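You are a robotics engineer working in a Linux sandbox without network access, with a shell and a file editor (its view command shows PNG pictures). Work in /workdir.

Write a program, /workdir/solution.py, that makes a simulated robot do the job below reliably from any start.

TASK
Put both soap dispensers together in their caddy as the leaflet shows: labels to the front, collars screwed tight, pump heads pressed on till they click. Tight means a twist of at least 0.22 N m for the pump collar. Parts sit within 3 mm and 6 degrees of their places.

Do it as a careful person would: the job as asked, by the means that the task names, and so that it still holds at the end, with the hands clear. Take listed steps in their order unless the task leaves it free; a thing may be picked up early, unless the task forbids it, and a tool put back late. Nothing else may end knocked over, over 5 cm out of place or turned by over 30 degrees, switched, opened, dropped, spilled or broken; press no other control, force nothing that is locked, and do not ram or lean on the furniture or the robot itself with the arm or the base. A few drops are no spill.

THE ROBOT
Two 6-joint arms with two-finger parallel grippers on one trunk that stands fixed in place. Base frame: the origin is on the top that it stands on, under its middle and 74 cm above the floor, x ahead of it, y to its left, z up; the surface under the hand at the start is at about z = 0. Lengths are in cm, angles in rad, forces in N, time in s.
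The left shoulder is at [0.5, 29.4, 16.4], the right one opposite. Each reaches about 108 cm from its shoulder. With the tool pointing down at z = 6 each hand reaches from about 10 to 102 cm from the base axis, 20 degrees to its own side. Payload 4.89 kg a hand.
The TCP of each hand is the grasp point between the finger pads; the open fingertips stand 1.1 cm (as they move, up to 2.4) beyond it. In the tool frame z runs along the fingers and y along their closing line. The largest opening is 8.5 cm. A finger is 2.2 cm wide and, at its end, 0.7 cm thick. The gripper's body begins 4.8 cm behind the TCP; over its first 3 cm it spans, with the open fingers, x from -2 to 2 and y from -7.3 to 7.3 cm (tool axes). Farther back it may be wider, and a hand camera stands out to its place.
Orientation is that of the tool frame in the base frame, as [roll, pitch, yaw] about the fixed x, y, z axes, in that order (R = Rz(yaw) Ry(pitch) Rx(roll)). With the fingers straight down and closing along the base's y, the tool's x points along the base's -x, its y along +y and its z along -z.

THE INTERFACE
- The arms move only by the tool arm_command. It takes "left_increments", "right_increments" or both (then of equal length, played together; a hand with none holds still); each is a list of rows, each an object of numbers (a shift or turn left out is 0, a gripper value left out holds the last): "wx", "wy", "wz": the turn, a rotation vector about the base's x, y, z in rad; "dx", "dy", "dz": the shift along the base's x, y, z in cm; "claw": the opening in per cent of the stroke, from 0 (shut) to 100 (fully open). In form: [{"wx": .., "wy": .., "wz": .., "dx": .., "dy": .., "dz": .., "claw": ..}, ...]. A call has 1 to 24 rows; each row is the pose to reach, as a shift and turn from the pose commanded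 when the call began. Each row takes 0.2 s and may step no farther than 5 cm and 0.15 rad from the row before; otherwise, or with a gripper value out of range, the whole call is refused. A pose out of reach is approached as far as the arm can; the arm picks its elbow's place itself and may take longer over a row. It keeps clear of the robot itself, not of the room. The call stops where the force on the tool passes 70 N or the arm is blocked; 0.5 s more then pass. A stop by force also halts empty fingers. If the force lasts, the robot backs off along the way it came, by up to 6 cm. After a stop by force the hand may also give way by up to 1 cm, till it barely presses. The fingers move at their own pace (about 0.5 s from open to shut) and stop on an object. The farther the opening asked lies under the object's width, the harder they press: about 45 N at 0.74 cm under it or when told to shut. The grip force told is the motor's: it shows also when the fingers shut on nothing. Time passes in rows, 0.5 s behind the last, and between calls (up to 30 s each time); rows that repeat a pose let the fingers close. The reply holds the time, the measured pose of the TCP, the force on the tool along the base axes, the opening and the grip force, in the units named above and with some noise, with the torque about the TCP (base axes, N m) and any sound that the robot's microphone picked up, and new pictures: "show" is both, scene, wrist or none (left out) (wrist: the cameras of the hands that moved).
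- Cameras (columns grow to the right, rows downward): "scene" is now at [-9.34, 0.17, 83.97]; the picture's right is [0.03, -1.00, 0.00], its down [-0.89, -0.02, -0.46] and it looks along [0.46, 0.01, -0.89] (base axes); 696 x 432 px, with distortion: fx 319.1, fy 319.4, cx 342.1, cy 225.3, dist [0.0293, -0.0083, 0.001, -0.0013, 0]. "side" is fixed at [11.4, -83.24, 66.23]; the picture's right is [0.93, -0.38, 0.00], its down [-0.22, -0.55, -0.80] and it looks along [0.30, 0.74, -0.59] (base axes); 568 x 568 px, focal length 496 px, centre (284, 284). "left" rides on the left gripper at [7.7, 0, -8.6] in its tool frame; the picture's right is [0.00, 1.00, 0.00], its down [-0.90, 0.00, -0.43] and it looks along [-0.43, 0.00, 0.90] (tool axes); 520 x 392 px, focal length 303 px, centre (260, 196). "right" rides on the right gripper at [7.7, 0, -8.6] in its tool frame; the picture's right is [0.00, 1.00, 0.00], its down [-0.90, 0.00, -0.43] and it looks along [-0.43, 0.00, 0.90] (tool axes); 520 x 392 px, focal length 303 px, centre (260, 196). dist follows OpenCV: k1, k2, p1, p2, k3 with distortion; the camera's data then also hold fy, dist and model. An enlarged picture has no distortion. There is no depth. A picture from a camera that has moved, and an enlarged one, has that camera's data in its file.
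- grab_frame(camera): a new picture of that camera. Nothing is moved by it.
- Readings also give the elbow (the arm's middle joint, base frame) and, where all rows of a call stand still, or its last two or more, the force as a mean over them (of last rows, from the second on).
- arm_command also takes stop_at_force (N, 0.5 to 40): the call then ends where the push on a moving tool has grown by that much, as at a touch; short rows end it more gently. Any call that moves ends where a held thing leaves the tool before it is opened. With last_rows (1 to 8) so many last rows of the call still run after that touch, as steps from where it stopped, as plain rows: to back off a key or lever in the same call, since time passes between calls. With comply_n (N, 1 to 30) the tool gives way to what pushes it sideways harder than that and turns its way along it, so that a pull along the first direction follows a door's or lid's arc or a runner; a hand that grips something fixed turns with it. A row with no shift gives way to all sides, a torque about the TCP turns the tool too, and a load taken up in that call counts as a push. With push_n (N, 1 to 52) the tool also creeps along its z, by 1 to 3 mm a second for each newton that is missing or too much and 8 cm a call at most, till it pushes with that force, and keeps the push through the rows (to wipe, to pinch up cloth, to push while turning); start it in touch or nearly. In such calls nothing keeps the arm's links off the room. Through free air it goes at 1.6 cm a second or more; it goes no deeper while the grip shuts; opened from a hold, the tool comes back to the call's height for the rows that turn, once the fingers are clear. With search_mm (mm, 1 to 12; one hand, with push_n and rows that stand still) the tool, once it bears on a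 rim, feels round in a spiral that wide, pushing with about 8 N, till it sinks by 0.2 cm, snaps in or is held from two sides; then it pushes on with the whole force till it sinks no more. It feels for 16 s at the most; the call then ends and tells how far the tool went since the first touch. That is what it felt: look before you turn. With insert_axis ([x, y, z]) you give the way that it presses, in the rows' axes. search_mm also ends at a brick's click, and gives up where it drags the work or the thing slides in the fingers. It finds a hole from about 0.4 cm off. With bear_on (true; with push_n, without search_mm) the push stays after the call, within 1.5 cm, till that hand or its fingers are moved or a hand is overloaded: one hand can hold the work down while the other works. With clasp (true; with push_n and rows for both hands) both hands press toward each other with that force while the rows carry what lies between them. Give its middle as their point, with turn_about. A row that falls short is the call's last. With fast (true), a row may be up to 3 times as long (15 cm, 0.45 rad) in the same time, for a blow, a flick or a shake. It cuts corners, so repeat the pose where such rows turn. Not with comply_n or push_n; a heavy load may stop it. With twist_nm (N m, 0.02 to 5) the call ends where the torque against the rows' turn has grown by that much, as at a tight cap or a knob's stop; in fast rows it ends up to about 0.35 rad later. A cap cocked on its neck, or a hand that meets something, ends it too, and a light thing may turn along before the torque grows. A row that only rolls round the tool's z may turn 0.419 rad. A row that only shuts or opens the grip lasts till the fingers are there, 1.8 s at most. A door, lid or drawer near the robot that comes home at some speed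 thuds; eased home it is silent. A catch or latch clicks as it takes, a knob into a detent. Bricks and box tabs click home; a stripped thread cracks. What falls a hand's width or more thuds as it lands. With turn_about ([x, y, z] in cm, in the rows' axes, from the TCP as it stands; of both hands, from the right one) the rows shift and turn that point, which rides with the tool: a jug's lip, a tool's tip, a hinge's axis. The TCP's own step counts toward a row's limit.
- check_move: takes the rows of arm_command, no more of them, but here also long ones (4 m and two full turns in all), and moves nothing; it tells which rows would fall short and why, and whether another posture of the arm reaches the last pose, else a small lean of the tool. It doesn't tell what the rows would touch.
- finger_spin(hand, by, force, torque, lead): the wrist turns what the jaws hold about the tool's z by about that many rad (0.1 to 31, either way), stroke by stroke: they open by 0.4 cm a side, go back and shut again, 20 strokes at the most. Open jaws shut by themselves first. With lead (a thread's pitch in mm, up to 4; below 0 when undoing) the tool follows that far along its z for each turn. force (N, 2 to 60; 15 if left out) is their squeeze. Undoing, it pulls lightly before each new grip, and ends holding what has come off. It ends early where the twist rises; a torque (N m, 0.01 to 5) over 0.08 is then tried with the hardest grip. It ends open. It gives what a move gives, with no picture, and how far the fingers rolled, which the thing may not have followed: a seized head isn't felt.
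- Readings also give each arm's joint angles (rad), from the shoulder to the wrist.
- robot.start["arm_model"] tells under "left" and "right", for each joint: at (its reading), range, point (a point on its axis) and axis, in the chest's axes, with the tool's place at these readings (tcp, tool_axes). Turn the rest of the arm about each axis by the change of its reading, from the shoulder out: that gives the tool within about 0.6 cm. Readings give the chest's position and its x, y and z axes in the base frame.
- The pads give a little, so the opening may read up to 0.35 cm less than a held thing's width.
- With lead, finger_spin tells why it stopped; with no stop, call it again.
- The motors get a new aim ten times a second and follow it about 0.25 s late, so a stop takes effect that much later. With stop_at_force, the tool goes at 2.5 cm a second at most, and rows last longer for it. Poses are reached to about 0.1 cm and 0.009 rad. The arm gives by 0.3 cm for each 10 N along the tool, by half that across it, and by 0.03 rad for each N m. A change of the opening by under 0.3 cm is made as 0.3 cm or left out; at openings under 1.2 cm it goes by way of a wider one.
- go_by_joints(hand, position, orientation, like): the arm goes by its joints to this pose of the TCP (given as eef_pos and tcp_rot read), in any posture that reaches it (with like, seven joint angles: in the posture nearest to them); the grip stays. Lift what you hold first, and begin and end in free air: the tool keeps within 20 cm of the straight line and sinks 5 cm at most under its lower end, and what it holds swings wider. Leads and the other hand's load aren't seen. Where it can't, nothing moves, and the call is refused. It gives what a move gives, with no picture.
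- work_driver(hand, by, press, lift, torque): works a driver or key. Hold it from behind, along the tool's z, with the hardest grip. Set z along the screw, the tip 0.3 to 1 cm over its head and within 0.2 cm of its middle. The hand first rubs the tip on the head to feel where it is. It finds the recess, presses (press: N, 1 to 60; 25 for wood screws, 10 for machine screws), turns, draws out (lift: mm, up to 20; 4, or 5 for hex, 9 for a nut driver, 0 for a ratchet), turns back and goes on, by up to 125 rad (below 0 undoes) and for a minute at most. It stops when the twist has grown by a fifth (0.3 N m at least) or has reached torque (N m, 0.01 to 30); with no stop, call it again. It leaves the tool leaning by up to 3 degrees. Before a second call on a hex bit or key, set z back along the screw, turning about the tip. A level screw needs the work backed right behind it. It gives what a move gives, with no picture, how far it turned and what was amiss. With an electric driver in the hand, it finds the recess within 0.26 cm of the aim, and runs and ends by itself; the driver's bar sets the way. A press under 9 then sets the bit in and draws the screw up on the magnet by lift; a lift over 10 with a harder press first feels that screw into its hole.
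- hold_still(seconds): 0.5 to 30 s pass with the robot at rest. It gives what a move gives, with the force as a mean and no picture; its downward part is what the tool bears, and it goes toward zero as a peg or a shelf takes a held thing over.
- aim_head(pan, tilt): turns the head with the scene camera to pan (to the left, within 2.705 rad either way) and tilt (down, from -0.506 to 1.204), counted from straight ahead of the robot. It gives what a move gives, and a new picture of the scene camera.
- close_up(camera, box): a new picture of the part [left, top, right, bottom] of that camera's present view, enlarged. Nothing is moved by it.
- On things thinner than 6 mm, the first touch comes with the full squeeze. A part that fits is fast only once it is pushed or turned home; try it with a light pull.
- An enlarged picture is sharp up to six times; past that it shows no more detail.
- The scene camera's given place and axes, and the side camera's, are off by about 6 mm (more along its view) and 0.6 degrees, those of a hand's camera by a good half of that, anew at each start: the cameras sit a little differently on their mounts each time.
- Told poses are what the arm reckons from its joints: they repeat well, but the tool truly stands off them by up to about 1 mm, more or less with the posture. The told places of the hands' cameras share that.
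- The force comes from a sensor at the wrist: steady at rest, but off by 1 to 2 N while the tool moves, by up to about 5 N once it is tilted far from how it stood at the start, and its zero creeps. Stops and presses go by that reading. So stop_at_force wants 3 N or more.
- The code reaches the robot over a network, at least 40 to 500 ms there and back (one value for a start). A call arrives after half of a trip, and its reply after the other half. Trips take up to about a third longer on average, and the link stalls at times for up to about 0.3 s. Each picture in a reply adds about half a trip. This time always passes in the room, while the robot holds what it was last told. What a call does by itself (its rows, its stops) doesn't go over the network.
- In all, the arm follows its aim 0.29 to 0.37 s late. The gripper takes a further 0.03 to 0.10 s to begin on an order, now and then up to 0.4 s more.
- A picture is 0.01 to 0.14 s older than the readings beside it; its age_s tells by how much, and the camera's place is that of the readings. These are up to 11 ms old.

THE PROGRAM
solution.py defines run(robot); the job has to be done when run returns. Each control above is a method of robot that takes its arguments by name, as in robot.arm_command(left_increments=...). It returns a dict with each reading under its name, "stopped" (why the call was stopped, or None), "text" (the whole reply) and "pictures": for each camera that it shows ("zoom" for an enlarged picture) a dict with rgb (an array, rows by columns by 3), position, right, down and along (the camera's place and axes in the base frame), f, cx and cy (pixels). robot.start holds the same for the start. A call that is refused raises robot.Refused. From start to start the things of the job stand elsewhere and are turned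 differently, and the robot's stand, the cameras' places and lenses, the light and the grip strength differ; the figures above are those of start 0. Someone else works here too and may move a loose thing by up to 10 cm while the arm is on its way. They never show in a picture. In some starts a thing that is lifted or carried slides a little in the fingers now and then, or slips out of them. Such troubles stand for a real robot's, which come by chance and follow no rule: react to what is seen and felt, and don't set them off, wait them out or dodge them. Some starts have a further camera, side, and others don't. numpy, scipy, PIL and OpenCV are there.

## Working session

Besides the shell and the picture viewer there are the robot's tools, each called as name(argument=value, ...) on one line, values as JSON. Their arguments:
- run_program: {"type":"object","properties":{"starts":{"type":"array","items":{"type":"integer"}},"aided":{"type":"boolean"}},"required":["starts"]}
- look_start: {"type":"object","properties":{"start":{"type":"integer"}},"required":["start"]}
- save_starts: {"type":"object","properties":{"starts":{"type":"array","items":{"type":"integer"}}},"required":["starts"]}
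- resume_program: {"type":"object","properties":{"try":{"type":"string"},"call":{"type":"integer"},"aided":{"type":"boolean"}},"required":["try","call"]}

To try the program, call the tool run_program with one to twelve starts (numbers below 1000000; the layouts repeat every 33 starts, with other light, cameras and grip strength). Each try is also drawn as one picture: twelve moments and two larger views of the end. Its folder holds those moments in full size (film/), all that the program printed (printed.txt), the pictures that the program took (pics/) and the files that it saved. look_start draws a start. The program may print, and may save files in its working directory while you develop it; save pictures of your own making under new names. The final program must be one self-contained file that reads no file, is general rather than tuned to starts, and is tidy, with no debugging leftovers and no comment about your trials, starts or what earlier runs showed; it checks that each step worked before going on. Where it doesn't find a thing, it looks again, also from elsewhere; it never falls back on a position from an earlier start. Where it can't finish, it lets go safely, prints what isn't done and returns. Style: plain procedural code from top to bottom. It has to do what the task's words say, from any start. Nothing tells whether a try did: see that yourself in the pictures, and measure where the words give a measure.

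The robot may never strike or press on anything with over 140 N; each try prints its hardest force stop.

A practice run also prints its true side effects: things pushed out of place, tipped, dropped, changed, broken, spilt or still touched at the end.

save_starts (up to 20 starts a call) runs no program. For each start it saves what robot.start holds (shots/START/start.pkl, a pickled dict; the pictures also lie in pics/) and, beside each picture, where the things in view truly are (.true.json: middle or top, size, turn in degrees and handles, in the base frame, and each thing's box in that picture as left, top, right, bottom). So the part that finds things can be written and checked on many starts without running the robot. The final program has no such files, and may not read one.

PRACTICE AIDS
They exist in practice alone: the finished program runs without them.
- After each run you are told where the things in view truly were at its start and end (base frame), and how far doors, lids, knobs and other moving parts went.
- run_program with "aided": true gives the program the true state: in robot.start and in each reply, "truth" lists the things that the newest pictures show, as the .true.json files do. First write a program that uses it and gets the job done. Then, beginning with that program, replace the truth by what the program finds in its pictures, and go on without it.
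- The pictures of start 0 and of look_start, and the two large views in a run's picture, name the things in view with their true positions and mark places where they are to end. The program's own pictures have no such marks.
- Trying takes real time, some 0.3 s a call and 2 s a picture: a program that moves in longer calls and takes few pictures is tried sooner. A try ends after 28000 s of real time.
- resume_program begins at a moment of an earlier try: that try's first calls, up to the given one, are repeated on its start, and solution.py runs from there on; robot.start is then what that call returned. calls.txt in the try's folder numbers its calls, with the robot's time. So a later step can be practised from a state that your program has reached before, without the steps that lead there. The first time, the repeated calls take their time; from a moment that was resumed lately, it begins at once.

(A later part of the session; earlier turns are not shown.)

View /workdir/v/a.png

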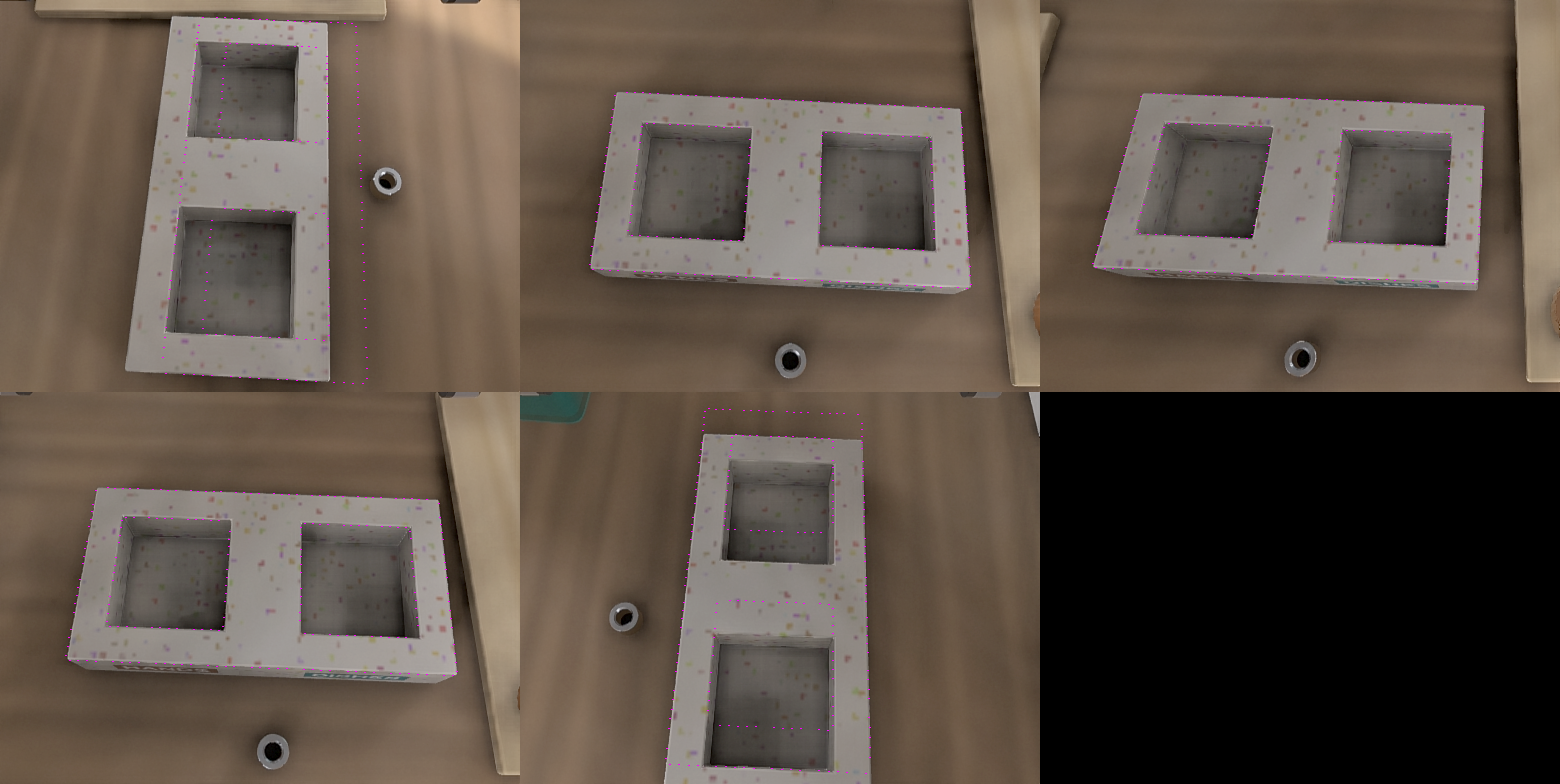

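```bash
cd /workdir && wc -l src/*.py && cat mk.sh && cat src/a_geometry.py
```

```text
  258 src/a_geometry.py
  212 src/b_vision.py
  175 src/c_find.py
  210 src/d_arms.py
  111 src/e_moves.py
  118 src/f_survey.py
  197 src/g_handle.py
  225 src/h_steps.py
  127 src/z_dev.py
 1633 total
#!/bin/bash
# mk.sh [final | resume-pickle]
cd /workdir
if [ "$1" = final ]; then cat src/[a-y]_*.py > solution.py
else cat src/[a-z]_*.py > solution.py; [ -n "$1" ] && sed -i "s#^RESUME = None#RESUME = '/workdir/$1'#" solution.py; fi
python -m py_compile solution.py && wc -l solution.py
import functools
import itertools
from types import SimpleNamespace

import cv2
import numpy as np
from scipy.spatial import ConvexHull
from scipy.spatial.transform import Rotation

HANDS = ('left', 'right')
X, Y, Z = np.eye(3)
S = SimpleNamespace()                   # the robot, its last reply and all that is known of the bench


# ---------------------------------------------------------------- frames

def unit(v):
    v = np.asarray(v, float)
    return v / (np.sqrt((v * v).sum(-1, keepdims=True)) + 1e-12)


def frame(place=(0, 0, 0), turn=(0, 0, 0)):
    T = np.eye(4)
    T[:3, :3] = cv2.Rodrigues(np.asarray(turn, float))[0]
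    T[:3, 3] = place
    return T


def frame_from_axes(place, axes):
    return frame(place, Rotation.from_matrix(np.transpose(axes)).as_rotvec())


def turned(axis, degrees):
    return frame(turn=axis * np.radians(degrees))


def turn_of(T):
    return Rotation.from_matrix(T[:3, :3]).as_rotvec()


def inverse(T):
    back = T.copy()
    back[:3, :3] = T[:3, :3].T
    back[:3, 3] = -T[:3, 3] @ T[:3, :3]
    return back


def apply(T, points):
    return np.asarray(points, float) @ T[:3, :3].T + T[:3, 3]


def nudged(T, shift, turn, pivot):
    """T turned about the pivot and then shifted, all in the outer frame."""
    return frame(pivot + shift, turn) @ frame(-pivot) @ T


def angle_between(a, b):
    return np.degrees(np.arccos(np.clip(unit(a) @ unit(b), -1, 1)))


def gap_between(A, B):
    return np.linalg.norm(A[:3, 3] - B[:3, 3])


def yaw_of(T):
    return np.degrees(np.arctan2(T[1, 0], T[0, 0]))


def aligning(a, b):
    """The shortest turn that takes the direction a to b."""
    return unit(np.cross(a, b)) * np.radians(angle_between(a, b))


def spread(reach, step):
    return np.linspace(-reach, reach, 2 * int(round(reach / step)) + 1)


def grid(*axes):
    return np.stack(np.meshgrid(*axes, indexing='ij'), -1).reshape(-1, len(axes)).astype(float)


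# ---------------------------------------------------------------- shapes
# A shape is a set of convex solids. Its z is its upright axis, its x its front, its origin under its foot.

def ring(z, radius, half_x=0, half_y=0, sides=40):
    """A circle, or with half_x and half_y a rectangle of those half sizes with corners of that radius."""
    a = (np.arange(sides) + 0.5) * 2 * np.pi / sides
    core = np.maximum([half_x - radius, half_y - radius], 0)
    round_part = np.c_[np.cos(a), np.sin(a)]
    return np.c_[np.sign(round_part) * core + radius * round_part, np.full(sides, z)]


def lathe(*profile, sides=40):
    return np.vstack([ring(*step, sides=sides) for step in profile])


def oblong(z, half_x, half_y, x=0, y=0):
    return np.array([(x + i * half_x, y + j * half_y, z) for i, j in ((1, 1), (-1, 1), (-1, -1), (1, -1))])


def bore_lines(height, radius, chamfer):
    """The rims of a chamfered hole along z, as seen from above and from below."""
    inner = [ring(z, radius) for z in (chamfer, height - chamfer)]
    return ([(path, Z) for path in (ring(height, radius + chamfer), *inner)]
            + [(path, -Z) for path in (ring(0, radius + chamfer), *inner)])


def planes_of(points):
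    return np.unique(ConvexHull(points).equations.round(5), axis=0)


def edges_of(points, bend):
    """Rows of start, end, the normals of both faces and whether the edge shows from any side."""
    hull = ConvexHull(points)
    normals = hull.equations[:, :3]
    rows = []
    for i, k in itertools.product(range(len(normals)), range(3)):
        j = hull.neighbors[i, k]
        if i < j and normals[i] @ normals[j] < 0.99999:
            a, b = hull.points[np.delete(hull.simplices[i], k)]
            rows.append(np.r_[a, b, normals[i], normals[j], angle_between(normals[i], normals[j]) > bend])
    return rows


def make_shape(solids, lines=(), plain=(), bore=0, bend=25, tint=(0, 0, 0), spacing=0.15, faint_below=-1):
    """lines: (closed path, normal of its face). plain: solids whose edges aren't looked for. bore: radius of a hole along z.
    tint: weights of log brightness, log red/green and log green/blue that tell the thing from wood.
    faint_below: edges under this height are measured, but may fail to show."""
    rows = [row for points in solids for row in edges_of(points, bend)]
    rows += [np.r_[a, b, normal, normal, 1] for path, normal in lines for a, b in zip(path, np.roll(path, 1, 0))]
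    samples = []
    for row in rows:
        span = row[3:6] - row[:3]
        count = max(1, int(round(np.linalg.norm(span) / spacing)))
        samples += [np.r_[row[:3] + span * (i + 0.5) / count, unit(span), row[6:], np.linalg.norm(span) / count]
                    for i in range(count)]
    samples = np.reshape(samples, (-1, 14))
    side_a, side_b = (np.c_[normals, -(normals * samples[:, :3]).sum(1)] for normals in (samples[:, 6:9], samples[:, 9:12]))
    solids = [np.asarray(points, float) for points in (*solids, *plain)]
    corners = np.vstack(solids)
    middle = (corners.min(0) + corners.max(0)) / 2
    return SimpleNamespace(solids=solids, planes=[planes_of(points) for points in solids], corners=corners, middle=middle,
                           radius=np.linalg.norm(corners - middle, axis=1).max(), height=corners[:, 2].max(), bore=bore,
                           point=samples[:, :3], tangent=samples[:, 3:6], side_a=side_a, side_b=side_b,
                           sharp=samples[:, 12] > 0, length=samples[:, 13], clear=samples[:, 2] > faint_below, tint=np.array(tint, 'f4'))


GREY, DARK, WHITE = (0, -1.8, -1.8), (-0.5, -1.0, -1.0), (0.4, -1.5, -1.5)
AMBER, GREEN, PALE = (0, 4, 0), (0, -1.6, 0), (2, 0, 0)
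POCKETS = {'amber bottle': -4.6, 'green bottle': 4.6}
CADDY_FLOOR, CADDY_TOP, BOARD_TOP = 0.8, 3.6, 1.0
RACK_PLACES = [(-7.5, -4.5, 1.4), (-7.5, 4.5, 1.4)]
BOTTLE = [np.vstack([lathe((0, 0.8, 2.68, 2.68), (9.18, 0.8, 2.68, 2.68), (9.39, 0.7, 2.51, 2.51), sides=16), ring(9.6, 1.4, sides=16)]),
          lathe((9.4, 1.4), (11.3, 1.4))]
STEM = [lathe((10.14, 0.385), (13.29, 0.385), (13.4, 0.285), sides=24)]
MOUTH = [(ring(11.3, 1.4), Z), (ring(11.3, 1.1), Z)]
SHAPES = {
    'caddy': make_shape([], [(oblong(CADDY_TOP, 4.4, 9), Z)] + [(oblong(CADDY_TOP, 2.78, 2.78, y=y), Z) for y in POCKETS.values()],
                        [grid((-4.4, 4.4), (-9, 9), (0, CADDY_TOP))], spacing=0.4),
    'bottle board': make_shape([grid((-10, 10), (-10, 10), (0, BOARD_TOP))], tint=PALE, spacing=1),
    'pump board': make_shape([grid((-11, 11), (-11, 11), (0, BOARD_TOP)), grid((-8.95, -6.05), (-7.1, 7.1), (10.6, 11.4))],
                             plain=[grid((-8.5, -6.5), (-1.5, 1.5), (BOARD_TOP, 10.6))], tint=PALE, spacing=1),
    'leaflet': make_shape([[(x - back, y, z) for x, z in ((9.65, 0), (-3.8, 26.5)) for y in (-21, 21) for back in (0, 0.4)]],
                          plain=[[(x, y, z) for x, z in ((9.2, 0), (-9.65, 0), (-4.2, 26.2)) for y in (-21, 21)]], tint=GREY, spacing=1.5),
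    'basket': make_shape([lathe((0, 3.5, 15, 10.5), (6.5, 4, 16, 11.5), sides=16)], tint=(0.8, 0, 1.2), spacing=1.5),
    'amber bottle': make_shape(BOTTLE, MOUTH, bend=180, tint=AMBER, spacing=0.4),
    'green bottle': make_shape(BOTTLE, MOUTH, bend=180, tint=GREEN, spacing=0.4),
    'label': make_shape([grid((2.69, 2.7), (-1.75, 1.75), (4.25, 7.75))], tint=PALE),
    'seal': make_shape([lathe((0.63, 1.39), (0.8, 1.39)), lathe((0, 1.05), (0.63, 1.05))],
                       bore_lines(0.8, 0.775, 0.07), bore=0.775, tint=GREY),
    'insert': make_shape([*STEM, lathe((10, 1.29), (10.14, 1.29)), lathe((6.5, 0.225), (7.3, 0.675), (10, 0.675), sides=24),
                          lathe((0, 0.225), (6.5, 0.225), sides=16)], tint=WHITE, faint_below=6.5),
    'collar': make_shape([lathe((0, 1.75), (2, 1.74))], [(ring(2, 0.425), Z), (ring(0, 1.45), -Z)], tint=AMBER),
    'sleeve': make_shape([lathe((0, 0.717), (0.04, 0.757), (1.16, 0.757), (1.2, 0.717))],
                         bore_lines(1.2, 0.42, 0.09), bore=0.42, tint=GREY, spacing=0.1),
    'head': make_shape([lathe((1.2, 1.3), (2, 1.3), (2.2, 1.1)), lathe((0, 0.75), (1.2, 0.75)),
                        grid((1, 3.95), (-0.39, 0.39), (1.38, 1.93))], tint=DARK),
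    'arm base': make_shape([], plain=[lathe((0, 7.6), (2, 7.6), sides=16), lathe((0, 6.1), (22.5, 6.1), sides=16)]),
    'room': make_shape([], plain=[lathe((0, 6.5), (90, 6.5), sides=12), grid((-30, 90), (76, 80), (0, 120))]),
    'unknown': make_shape([], plain=[grid((14, 70), (-15, 70), (0, 15)), grid((50, 70), (-40, 45), (0, 27))]),
}


def fingertip(gap):
    """How far the fingertips stand beyond the TCP at that opening."""
    return np.sqrt(5.71 ** 2 - (gap / 2 - 0.49) ** 2) - 3.25


@functools.lru_cache(None)
def gripper_shape(gap):
    """The fingers and the palm in the tool frame, as far as the hand camera can see them."""
    tip, y = fingertip(gap), gap / 2
    finger = [grid((-1.1, 1.1), (y, y + 0.7), (tip - 3.75, tip)), grid((-0.8, 0.8), (y + 0.7, y + 1.35), (tip - 3.75, tip - 0.5)),
              np.array([(x, *p) for x in (-1.8, 1.8) for p in ((y + 0.2, tip - 3.6), (y + 3.1, tip - 4.2), (7, -8), (1, -8))])]
    return make_shape([], plain=finger + [points * (1, -1, 1) for points in finger] + [grid((-2, 2), (-3, 3), (-10, -4.8))])


def make_thing(kind, pose):
    return SimpleNamespace(kind=kind, shape=SHAPES[kind], pose=pose, score=0.0, tried=[])


def middle_of(thing):
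    return apply(thing.pose, thing.shape.middle)


def lowest_of(thing):
    return apply(thing.pose, thing.shape.corners)[:, 2].min()


def tilt_of(pose):
    return angle_between(pose[:3, 2], Z)


def planes_in(things):
    """The planes of all the things' solids in the outer frame, solid by solid."""
    return [planes @ back for thing in things for back in [inverse(thing.pose)] for planes in thing.shape.planes]


def screened(points, eye, solids, grown=-0.03):
    """For each point and each solid, grown by so much: whether the solid hides the point from the eye."""
    if not solids:
        return np.zeros((len(points), 0), bool)
    planes, firsts = np.vstack(solids), np.cumsum([0] + [len(planes) for planes in solids[:-1]])
    start = planes[:, :3] @ points.T + (planes[:, 3:] - grown)
    slope = planes[:, :3] @ (eye - points).T + 1e-9
    crossing = -start / slope
    enters = np.maximum.reduceat(np.where(slope < 0, crossing, 0), firsts)
    leaves = np.minimum.reduceat(np.where(slope > 0, crossing, 1), firsts)
    return (np.maximum(enters, 0) < np.minimum(leaves, 1)).T


def self_screened(points, eye, shape):
    hidden = screened(points, eye, shape.planes).any(1)
    if shape.bore:
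        mouth = shape.height - 0.1 if eye[2] > 0 else 0.1
        leaving = points + (eye - points) * ((mouth - points[:, 2:]) / (eye[2] - points[:, 2:])).clip(0, 1)
        hidden &= np.maximum(np.hypot(*points.T[:2]), np.hypot(*leaving.T[:2])) > shape.bore + 0.02
    return hidden


def outline(shape, pose, eye, screens, count, faint=False):
    """Up to that many points on the edges that the eye sees past the screens, in the shape's frame.
    With them their directions, outward normals (0 off the silhouette), the length per point and the share that is seen."""
    local_eye = apply(inverse(pose), eye)
    a, b = (side[:, :3] @ local_eye + side[:, 3] > 0 for side in (shape.side_a, shape.side_b))
    seen = np.flatnonzero(np.where(shape.sharp, a | b, a != b) & (shape.clear | faint))
    run = np.cumsum(shape.length[seen])
    if not len(seen):
        return SimpleNamespace(point=np.zeros((0, 3)))
    seen = seen[np.searchsorted(run, (np.arange(count) + 0.5) / count * run[-1])]
    points, ray = shape.point[seen], unit(local_eye - shape.point[seen])
    outward = unit(np.cross(shape.tangent[seen], ray))
    outward *= np.sign((outward * (shape.side_a[seen] + shape.side_b[seen])[:, :3]).sum(1))[:, None]
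    hidden, inner = self_screened(np.r_[points, points + 0.15 * outward - ray * 2 * shape.radius], local_eye, shape).reshape(2, -1)
    outward[(a == b)[seen] | inner] = 0
    free = ~hidden & ~screened(apply(pose, points), eye, screens).any(1)
    return SimpleNamespace(point=points[free], tangent=shape.tangent[seen][free], outward=outward[free], length=run[-1] / count,
                           share=free.sum() / max(1, (~hidden).sum()))
```

```bash
cd /workdir && cat src/b_vision.py src/c_find.py
```

```text
# ---------------------------------------------------------------- pictures

def camera_pose(picture):
    return frame_from_axes(picture['position'], [picture['right'], picture['down'], picture['along']])


def make_view(hand, picture, gap):
    """A picture with its colour and edge maps. Edges are kept as doubled-angle vectors."""
    smooth = cv2.GaussianBlur(picture['rgb'].astype('f4'), (0, 0), 1.0)
    level = cv2.GaussianBlur(smooth, (0, 0), 4) + 10
    gx, gy = (cv2.Sobel(smooth, -1, *order, scale=1 / 8) / level for order in ((1, 0), (0, 1)))
    edges = np.dstack([(gx * gx - gy * gy).sum(2), (2 * gx * gy).sum(2)])
    r, g, b = np.moveaxis(np.log(smooth + 6), 2, 0)
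    told = camera_pose(picture)
    fingers = SimpleNamespace(shape=gripper_shape(round(gap, 1)), pose=told @ inverse(S.mount[hand]))
    return SimpleNamespace(hand=hand, told=told, f=picture['f'], centre=np.array([picture['cx'], picture['cy']]) - 0.5,
                           size=np.array(smooth.shape[1::-1]), colour=np.dstack([(r + g + b) / 3, r - g, g - b]), edges=edges,
                           fingers=fingers, maps={})


def eye_pose(view):
    return view.told @ S.correction[view.hand]


def project(view, points):
    local = apply(inverse(eye_pose(view)), points)
    return local[..., :2] / np.maximum(local[..., 2:], 0.1) * view.f + view.centre


def pixels_per_cm(view, point):
    return view.f / max(apply(inverse(eye_pose(view)), point)[2], 1.0)


def in_picture(view, pixels, border=3):
    inside = (pixels > border) & (pixels < view.size - 1 - border)
    return inside[..., 0] & inside[..., 1]


def sample(image, pixels):
    """The image's values at a two-dimensional array of pixels."""
    return cv2.remap(image, np.ascontiguousarray(pixels, 'f4'), None, cv2.INTER_LINEAR, borderMode=cv2.BORDER_REPLICATE)


def saturated(power):
    return power / (power + 0.04 ** 2)


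def across(edges, normals):
    """How strongly the sampled edge vectors run across the normals."""
    x, y = normals[..., 0], normals[..., 1]
    return edges[..., 0] * (x * x - y * y) + edges[..., 1] * 2 * x * y


def blurred_edges(view, blur):
    """Edges thinned to lines, then spread so that a clear one gives about 1 within the blur (pixels)."""
    if 'thin' not in view.maps:
        power = np.linalg.norm(view.edges, axis=2)
        angle = np.arctan2(view.edges[..., 1], view.edges[..., 0]) / 2
        here, step = np.dstack(np.meshgrid(*map(np.arange, view.size))), np.dstack([np.cos(angle), np.sin(angle)])
        crest = (power >= sample(power, here + step)) & (power > sample(power, here - step))
        view.maps['thin'] = view.edges * (crest * saturated(power) / (power + 1e-12))[..., None]
    blur = 1.3 ** round(np.log(max(blur, 0.8)) / np.log(1.3))
    if blur not in view.maps:
        view.maps[blur] = cv2.GaussianBlur(view.maps['thin'], (0, 0), blur) * np.float32(2.5 * blur)
    return view.maps[blur]


def cover(view, things, margin=4):
    """A mask that is 0 where the fingers or the things are in the picture and 1 elsewhere."""
    mask = np.ones(view.size[::-1], 'f4')
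    for thing in (view.fingers, *things):
        for points in thing.shape.solids:
            corners = project(view, apply(thing.pose, points)).clip(-9000, 9000).astype('i4')
            cv2.fillConvexPoly(mask, cv2.convexHull(corners), 0)
    mask[[0, -1]] = mask[:, [0, -1]] = 0
    return cv2.erode(mask, np.ones((2 * margin + 1,) * 2, 'u1'))


# ---------------------------------------------------------------- matching shapes to pictures

def sights(middle, radius, views, others):
    """The views that take in a ball at that place, each with the solids that may hide some of it."""
    found, solids = [], planes_in(others)
    for view in views:
        if in_picture(view, project(view, middle), -radius * pixels_per_cm(view, middle)):
            around = solids + planes_in([view.fingers])
            near = screened(middle[None], eye_pose(view)[:3, 3], around, radius)[0]
            found.append((view, list(itertools.compress(around, near))))
    return found


def support(shape, pose, shifts, view, edge, blur):
    """For each shift of the pose and each point of the edge: its pixel, and how well edges and colour bear it out (up to 1)."""
    back = inverse(eye_pose(view))
    to_eye = back @ pose
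    local = (apply(to_eye, edge.point) + (shifts @ back[:3, :3].T)[:, None]).astype('f4')
    rays = local[..., :2] / np.maximum(local[..., 2:], 1)
    pixels = rays * np.float32(view.f) + view.centre.astype('f4')
    along = (edge.tangent @ to_eye[:3, :3].T).astype('f4')
    normals = (along[:, :2] - rays * along[:, 2:])[..., ::-1] * np.float32([1, -1])
    scale = pixels_per_cm(view, apply(pose, shape.middle))
    value = (across(sample(blurred_edges(view, blur * scale), pixels), normals) / (normals ** 2).sum(2)).clip(0, 1)
    rim = edge.outward.any(1)
    if shape.tint.any() and rim.any():
        out = (edge.outward[rim] @ to_eye[:3, :3].T).astype('f4')
        out = (out[:, :2] - rays[:, rim] * out[:, 2:]) * np.float32(max(1.5, (blur + 0.03 * shape.radius) * scale))
        contrast = (sample(view.colour, pixels[:, rim] - out) - sample(view.colour, pixels[:, rim] + out)) @ shape.tint
        value[:, rim] = (value[:, rim] + contrast.clip(-1, 1)) / 2
    return pixels, value


def rate(shape, pose, shifts, seen_in, blur, strict=False):
    """How well the shape shows in the sights, for each shift of the pose: 0 (not) to 1.
    strict: the weaker half of the silhouette counts as much as all the rest."""
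    total, weight, most = np.zeros(len(shifts)), np.zeros(len(shifts)), 0
    for view, screens in seen_in:
        edge = outline(shape, pose, eye_pose(view)[:3, 3], screens, 72)
        if len(edge.point) > 3:
            pixels, value = support(shape, pose, shifts, view, edge, blur)
            inside, scale = in_picture(view, pixels), pixels_per_cm(view, apply(pose, shape.middle))
            rim = np.sort(value[0, inside[0] & edge.outward.any(1)])
            if strict and len(rim) > 3:
                value = (value + rim[:len(rim) // 2].mean()) / 2
            total += (value * inside).mean(1) * edge.share * scale
            weight += inside.mean(1) * edge.share * scale
            most = max(most, scale)
    return total / (weight + 0.25 * most + 1e-9)


def score_of(thing, seen_in):
    return rate(thing.shape, thing.pose, np.zeros((1, 3)), seen_in, 0.03, strict=True)[0]


def outlines(thing, seen_in):
    edges = [(view, outline(thing.shape, thing.pose, eye_pose(view)[:3, 3], screens, 130, faint=True)) for view, screens in seen_in]
    return [(view, edge) for view, edge in edges if len(edge.point) > 3]


def measure(thing, view, edge, reach):
    """For each edge point: the point, the gradient of its pixel offset by its place, the offset to the nearest edge, a weight."""
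    pose = eye_pose(view)
    to_eye = inverse(pose) @ thing.pose
    local, along = apply(to_eye, edge.point), edge.tangent @ to_eye[:3, :3].T
    depth = np.maximum(local[:, 2:], 1)
    rays, scale = local[:, :2] / depth, view.f / depth
    pixels, along = rays * view.f + view.centre, (along[:, :2] - rays * along[:, 2:]) * scale
    span = edge.length * np.hypot(*along.T) * in_picture(view, pixels)
    along = unit(along)
    normals = along[:, ::-1] * (1, -1)
    sigma = max(1.2, reach * scale.mean())
    steps = spread(2.5 * sigma + 1.5, 1)
    line = (pixels[:, None] + steps[:, None] * normals[:, None]).astype('f4')
    edges = sum(sample(view.edges, line + (k * along[:, None]).astype('f4')) for k in (-1.5, 0, 1.5)) / 3
    strength = np.sqrt(np.maximum(across(edges, normals[:, None]), 0))
    before, at, after = strength[:, :-2], strength[:, 1:-1], strength[:, 2:]
    merit = ((at >= before) & (at > after)) * saturated(at ** 2) * np.exp(-0.5 * (steps[1:-1] / sigma) ** 2)
    best = np.arange(len(local)), merit.argmax(1)
    before, at, after = before[best], at[best], after[best]
    offsets = steps[1:-1][best[1]] + ((after - before) / (2 * np.maximum(2 * at - before - after, 1e-9))).clip(-1, 1) * (steps[1] - steps[0])
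    slopes = (np.c_[normals, -(normals * rays).sum(1)] * scale) @ pose[:3, :3].T
    return apply(thing.pose, edge.point), slopes, offsets, merit[best] * span / (span.sum() / 40 + 6) / sigma ** 2


def fit(thing, seen_in, give, reach, axes=np.eye(3)):
    """Moves the thing onto its edges. give: how far it may shift (cm) and turn (rad) along each of the axes."""
    prior, moved = np.diag(1 / np.square(give)), np.zeros(6)
    for steps in ((1, 0.7, 0.5), (0.35, 0.25, 0.15), (0.08, 0, 0)):
        edges = outlines(thing, seen_in)
        for step in steps:
            pivot = middle_of(thing)
            normal, pull = prior.copy(), -prior @ moved
            for view, edge in edges:
                points, slopes, offsets, weights = measure(thing, view, edge, step * reach)
                J = np.hstack([slopes @ axes, np.cross(points - pivot, slopes) @ axes])
                normal += J.T * weights @ J
                pull += J.T * weights @ offsets
            change = np.linalg.solve(normal, pull)
            moved += change
            thing.pose = nudged(thing.pose, axes @ change[:3], axes @ change[3:], pivot)
    thing.score = score_of(thing, seen_in)
    return thing.score


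def refit(thing, seen_in, spans, give, axes=np.eye(3)):
    """Looks for the fitted thing up to so many cm off along each of the axes, and moves it if it shows clearly better there."""
    step = min(0.25, 0.12 * thing.shape.radius)
    shifts = grid(*[spread(span, step) for span in spans]) @ axes.T
    rival = make_thing(thing.kind, frame(shifts[rate(thing.shape, thing.pose, shifts, seen_in, 0.5 * step).argmax()]) @ thing.pose)
    if fit(rival, seen_in, give, step, axes) > thing.score + 0.04:
        thing.pose, thing.score = rival.pose, rival.score
    return thing.score


def fit_mount(hand, caddy, seen_in):
    """Finds how the camera sits on the hand, together with the caddy's place, from views at several wrist angles."""
    prior = np.diag(1 / np.square([1, 1, 0.02, 0.001, 0.001, 0.1] + [0.3, 0.3, 0.6] + [0.005] * 3))
    moved = np.zeros(12)
    for step in np.r_[0.4 * 0.75 ** np.arange(10), 0, 0, 0]:
        pivot = middle_of(caddy)
        normal, pull = prior.copy(), -prior @ moved
        for view, edge in outlines(caddy, seen_in):
            points, slopes, offsets, weights = measure(caddy, view, edge, step)
            R, eye = eye_pose(view)[:3, :3], eye_pose(view)[:3, 3]
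            J = np.hstack([slopes, np.cross(points - pivot, slopes), -slopes @ R, -np.cross(points - eye, slopes) @ R])
            normal += J.T * weights @ J
            pull += J.T * weights @ offsets
        change = np.linalg.solve(normal, pull)
        moved += change
        caddy.pose = nudged(caddy.pose, change[:3], change[3:6], pivot)
        S.correction[hand] = S.correction[hand] @ frame(change[6:9], change[9:])
    return min(score_of(caddy, [sight]) for sight in seen_in)

# ---------------------------------------------------------------- finding things

FREE = (1, 1, 1, 0.3, 0.3, 0.3)
LEVEL = (1, 1, 0.003, 0.0005, 0.0005, 0.3)
FIXTURES = {'caddy': ((18, 48), (-25, 35), 50), 'pump board': ((22, 48), (-42, 12), 20), 'bottle board': ((22, 48), (10, 56), 25),
            'leaflet': ((44, 70), (-20, 32), 20), 'basket': ((24, 48), (-70, -26), 12)}


def of_kind(*kinds):
    return [thing for thing in S.things if thing.kind in kinds]


def all_but(*things):
    return [other for other in S.things if not any(other is thing for thing in things)]


def sights_of(thing, views, reach=0.5):
    return sights(middle_of(thing), thing.shape.radius + reach, views, all_but(thing))


def depth_in(thing, points):
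    """The points' distances from the thing, at the least; below 0 inside it."""
    local = apply(inverse(thing.pose), points)
    return np.min([(local @ planes[:, :3].T + planes[:, 3]).max(1) for planes in thing.shape.planes], axis=0)


def ground_under(place):
    """The height of what a thing at that place would lie on."""
    for caddy, y in itertools.product(of_kind('caddy'), POCKETS.values()):
        if np.abs(apply(inverse(caddy.pose), place)[:2] - (0, y)).max() < 2.2:
            return CADDY_FLOOR
    for kinds, top in ((['caddy'], CADDY_TOP), (['bottle board', 'pump board'], BOARD_TOP)):
        if any(depth_in(thing, [(*place[:2], top - 0.5)])[0] < 0 for thing in of_kind(*kinds)):
            return top
    return 0.0


def resting(shape, turn, place, ground):
    """The pose with that turn, its middle over the place and its lowest point on the ground."""
    pose = turn.copy()
    pose[:3, 3] = 0
    pose[:3, 3] = np.r_[(place - apply(pose, shape.middle))[:2], ground - apply(pose, shape.corners)[:, 2].min()]
    return pose


def find_fixture(kind, views, others):
    """Searches the bench for a piece of furniture that faces the robot."""
    shape, (x_range, y_range, yaw_reach) = SHAPES[kind], FIXTURES[kind]
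    centre = np.array([np.mean(x_range), np.mean(y_range), 0])
    places = grid(np.arange(*x_range), np.arange(*y_range), [0])
    for other in others:
        places = places[depth_in(other, places + 0.5 * Z) > np.abs(shape.corners[:, :2]).max(0).min() - 3]
    shifts = places - centre
    masks, found = [cover(view, []) for view in views], []
    for yaw in 180 + spread(yaw_reach, 70 / shape.radius):
        pose = frame(centre) @ turned(Z, yaw)
        edge = outline(shape, pose, centre + (-20, 0, 200), [], 60)
        total, weight = 0, 15
        for view, mask in zip(views, masks):
            pixels, value = support(shape, pose, shifts, view, edge, 0.6)
            shown = sample(mask, pixels)
            total, weight = total + (value * shown).sum(1), weight + shown.sum(1)
        found.append(((total / weight).max(), frame(shifts[(total / weight).argmax()]) @ pose))
    things = [make_thing(kind, pose) for _, pose in sorted(found, key=lambda entry: -entry[0])[:3]]
    return max(things, key=lambda thing: fit(thing, sights(middle_of(thing), shape.radius, views, others), LEVEL, 0.8))


def blobs(kind, views, count):
    """The places where the kind's colour stands out most from its surroundings."""
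    shape, step = SHAPES[kind], 0.3
    xs, ys = np.arange(2, 72, step), np.arange(-62, 74, step)
    size, heights = (2.0, (2.7, 5.7)) if kind in POCKETS else (min(0.45 * shape.radius, 0.8), (1.0, 2.0))
    masks = [cover(view, [thing for thing in S.things if 'board' not in thing.kind]) for view in views]
    found = []
    for z in heights:
        cells = grid(xs, ys, [z]).reshape(len(xs), len(ys), 3)
        total = weight = 0
        for view, mask in zip(views, masks):
            pixels = project(view, cells)
            seen = sample(mask, pixels)
            value = sample(view.colour @ shape.tint, pixels) * seen
            near, far = ([cv2.GaussianBlur(image, (0, 0), k * size / step) + 1e-6 for image in (value, seen)] for k in (1, 2.5))
            share = near[1] * seen
            total, weight = total + share * (near[0] / near[1] - far[0] / far[1]), weight + share
        response = total / (weight + 0.3)
        peaks = (response == cv2.dilate(response, np.ones((int(3 * size / step) | 1,) * 2))) & (response > 0.04)
        found += zip(response[peaks], cells[peaks])
    places = []
    for _, place in sorted(found, key=lambda entry: -entry[0]):
        if all(np.hypot(*(place - other)[:2]) > 2 * size for other in places):
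            places.append(place)
    return places[:count]


def attitudes(kind, tilt):
    """Turns in which a thing of that kind may lie at that tilt."""
    if tilt in (0, 180):
        spins = range(0, 90, 15) if kind in POCKETS else range(0, 360, 15) if kind == 'head' else [0]
        return [turned(Z, spin) @ turned(Y, tilt) for spin in spins]
    rolls = (0, 45) if kind in POCKETS and tilt < 90 else (90, 270) if (kind, tilt) == ('head', 90) else [0]
    headings = range(0, 360, 10 if kind == 'insert' else 30 if tilt < 50 and kind != 'head' else 18)
    return [turned(Z, heading) @ turned(Y, tilt) @ turned(Z, roll) for heading in headings for roll in rolls]


def settle(thing, seen_in, reach):
    """Fits the thing freely; where it comes out close to lying flat on the ground, that is taken as the likelier pose."""
    fit(thing, seen_in, FREE, reach)
    faces = (-Z, X, -X, Y, -Y) if thing.kind in POCKETS else (-Z, Z)
    down = min((thing.pose[:3, :3] @ face for face in faces), key=lambda normal: normal[2])
    if not seen_in or lowest_of(thing) > 5 or angle_between(down, -Z) > (6 if thing.kind in POCKETS else 25):
        return thing.score
    middle, level = middle_of(thing), frame(turn=aligning(down, -Z)) @ thing.pose
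    ray = sum(unit(eye_pose(view)[:3, 3] - middle) for view, _ in seen_in)
    grounds = (RACK_PLACES[0][2], 2.3) if thing.kind == 'insert' else {ground_under(middle + 0.4 * way) for way in (X, -X, Y, -Y)}
    thing.score *= 0.88 if thing.kind in POCKETS else 0.6 if thing.kind == 'sleeve' else 0.75
    for ground in grounds:
        flat = make_thing(thing.kind, resting(thing.shape, level, middle, ground))
        lift = (middle_of(flat) - middle)[2]
        flat.pose[:2, 3] += ray[:2] / ray[2] * lift
        if abs(lift) < 2 and fit(flat, seen_in, LEVEL, 0.5 * reach) > thing.score:
            thing.pose, thing.score = flat.pose, flat.score
    return thing.score


def identify(kind, place, views, tilts, reach, others, ground=None):
    """The thing of that kind near the place that suits the views best."""
    shape, ground = SHAPES[kind], ground or ground_under(place)
    step = min(0.7, 0.2 * shape.radius)
    shifts = grid(spread(reach, step), spread(reach, step), [0])
    seen_in = sights(np.r_[place[:2], ground + shape.middle[2]], shape.radius + reach, views, others)
    guesses = []
    for tilt in tilts:
        poses = [resting(shape, turn, place, ground) for turn in attitudes(kind, tilt)]
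        scores = np.array([rate(shape, pose, shifts, seen_in, 0.5 * step) for pose in poses])
        which, shift = np.unravel_index(scores.argmax(), scores.shape)
        guesses.append((scores.max(), make_thing(kind, frame(shifts[shift]) @ poses[which])))
    best = max(score for score, _ in guesses)
    return max((thing for score, thing in guesses if score >= best - 0.25 * abs(best)), key=lambda thing: settle(thing, seen_in, 0.7 * step))


TILTS = {'amber bottle': (0, 18, 40, 62, 90), 'green bottle': (0, 18, 40, 62, 90), 'seal': (0, 45, 135, 180),
         'collar': (0, 30, 90, 180), 'sleeve': (0, 90), 'head': (0, 25, 90, 180), 'insert': (90,)}


def find_parts(kind, views, count):
    """What may be parts of that kind, the clearest first. Tipped poses are tried where upright ones don't make up the count."""
    reach = 3.0 if kind in POCKETS else 0.35 * SHAPES[kind].radius + 0.3
    racked = [make_thing(kind, board.pose @ frame(place)) for board in of_kind('pump board') for place in RACK_PLACES if kind == 'insert']
    racked = [insert for insert in racked if fit(insert, sights_of(insert, views), LEVEL, 0.2) > 0.14]
    if len(racked) >= count:
        return sorted(racked, key=lambda thing: -thing.score)
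    places = blobs(kind, views, 2 if kind in POCKETS else 7)
    found = [identify(kind, place, views, TILTS[kind][:None if kind in POCKETS else 1], reach, S.things) for place in places]
    for i in np.argsort([-thing.score for thing in found]):
        if sum(thing.score > 0.3 for thing in found) < count and found[i].score < 0.3 and kind not in POCKETS:
            found[i] = identify(kind, places[i], views, TILTS[kind], reach, S.things)
    return sorted(racked + found, key=lambda thing: -thing.score)


def label_signs(bottle, views):
    """For the bottle's front, left, back and right: above 0 where the label shows, below 0 where the side is seen bare, else 0."""
    signs = np.zeros(4)
    for side in range(4):
        label = make_thing('label', bottle.pose @ turned(Z, 90 * side))
        points = apply(label.pose, grid([2.7], spread(1.75, 0.9), 6 + spread(1.75, 0.9)))
        shifts = grid([0], spread(0.2, 0.1), spread(0.2, 0.1)) @ label.pose[:3, :3].T
        for view, screens in sights(middle_of(label), label.shape.radius, views, all_but(bottle)):
            eye = eye_pose(view)[:3, 3]
            slant = unit(eye - middle_of(label)) @ label.pose[:3, 0]
            shown = np.mean(in_picture(view, project(view, points)) & ~screened(points, eye, screens).any(1))
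            if slant > 0.25 and shown > 0.6:
                score = rate(label.shape, label.pose, shifts, [(view, screens)], 0.05).max()
                signs[side] += (score - 0.33) * slant * pixels_per_cm(view, middle_of(label))
    return signs
```

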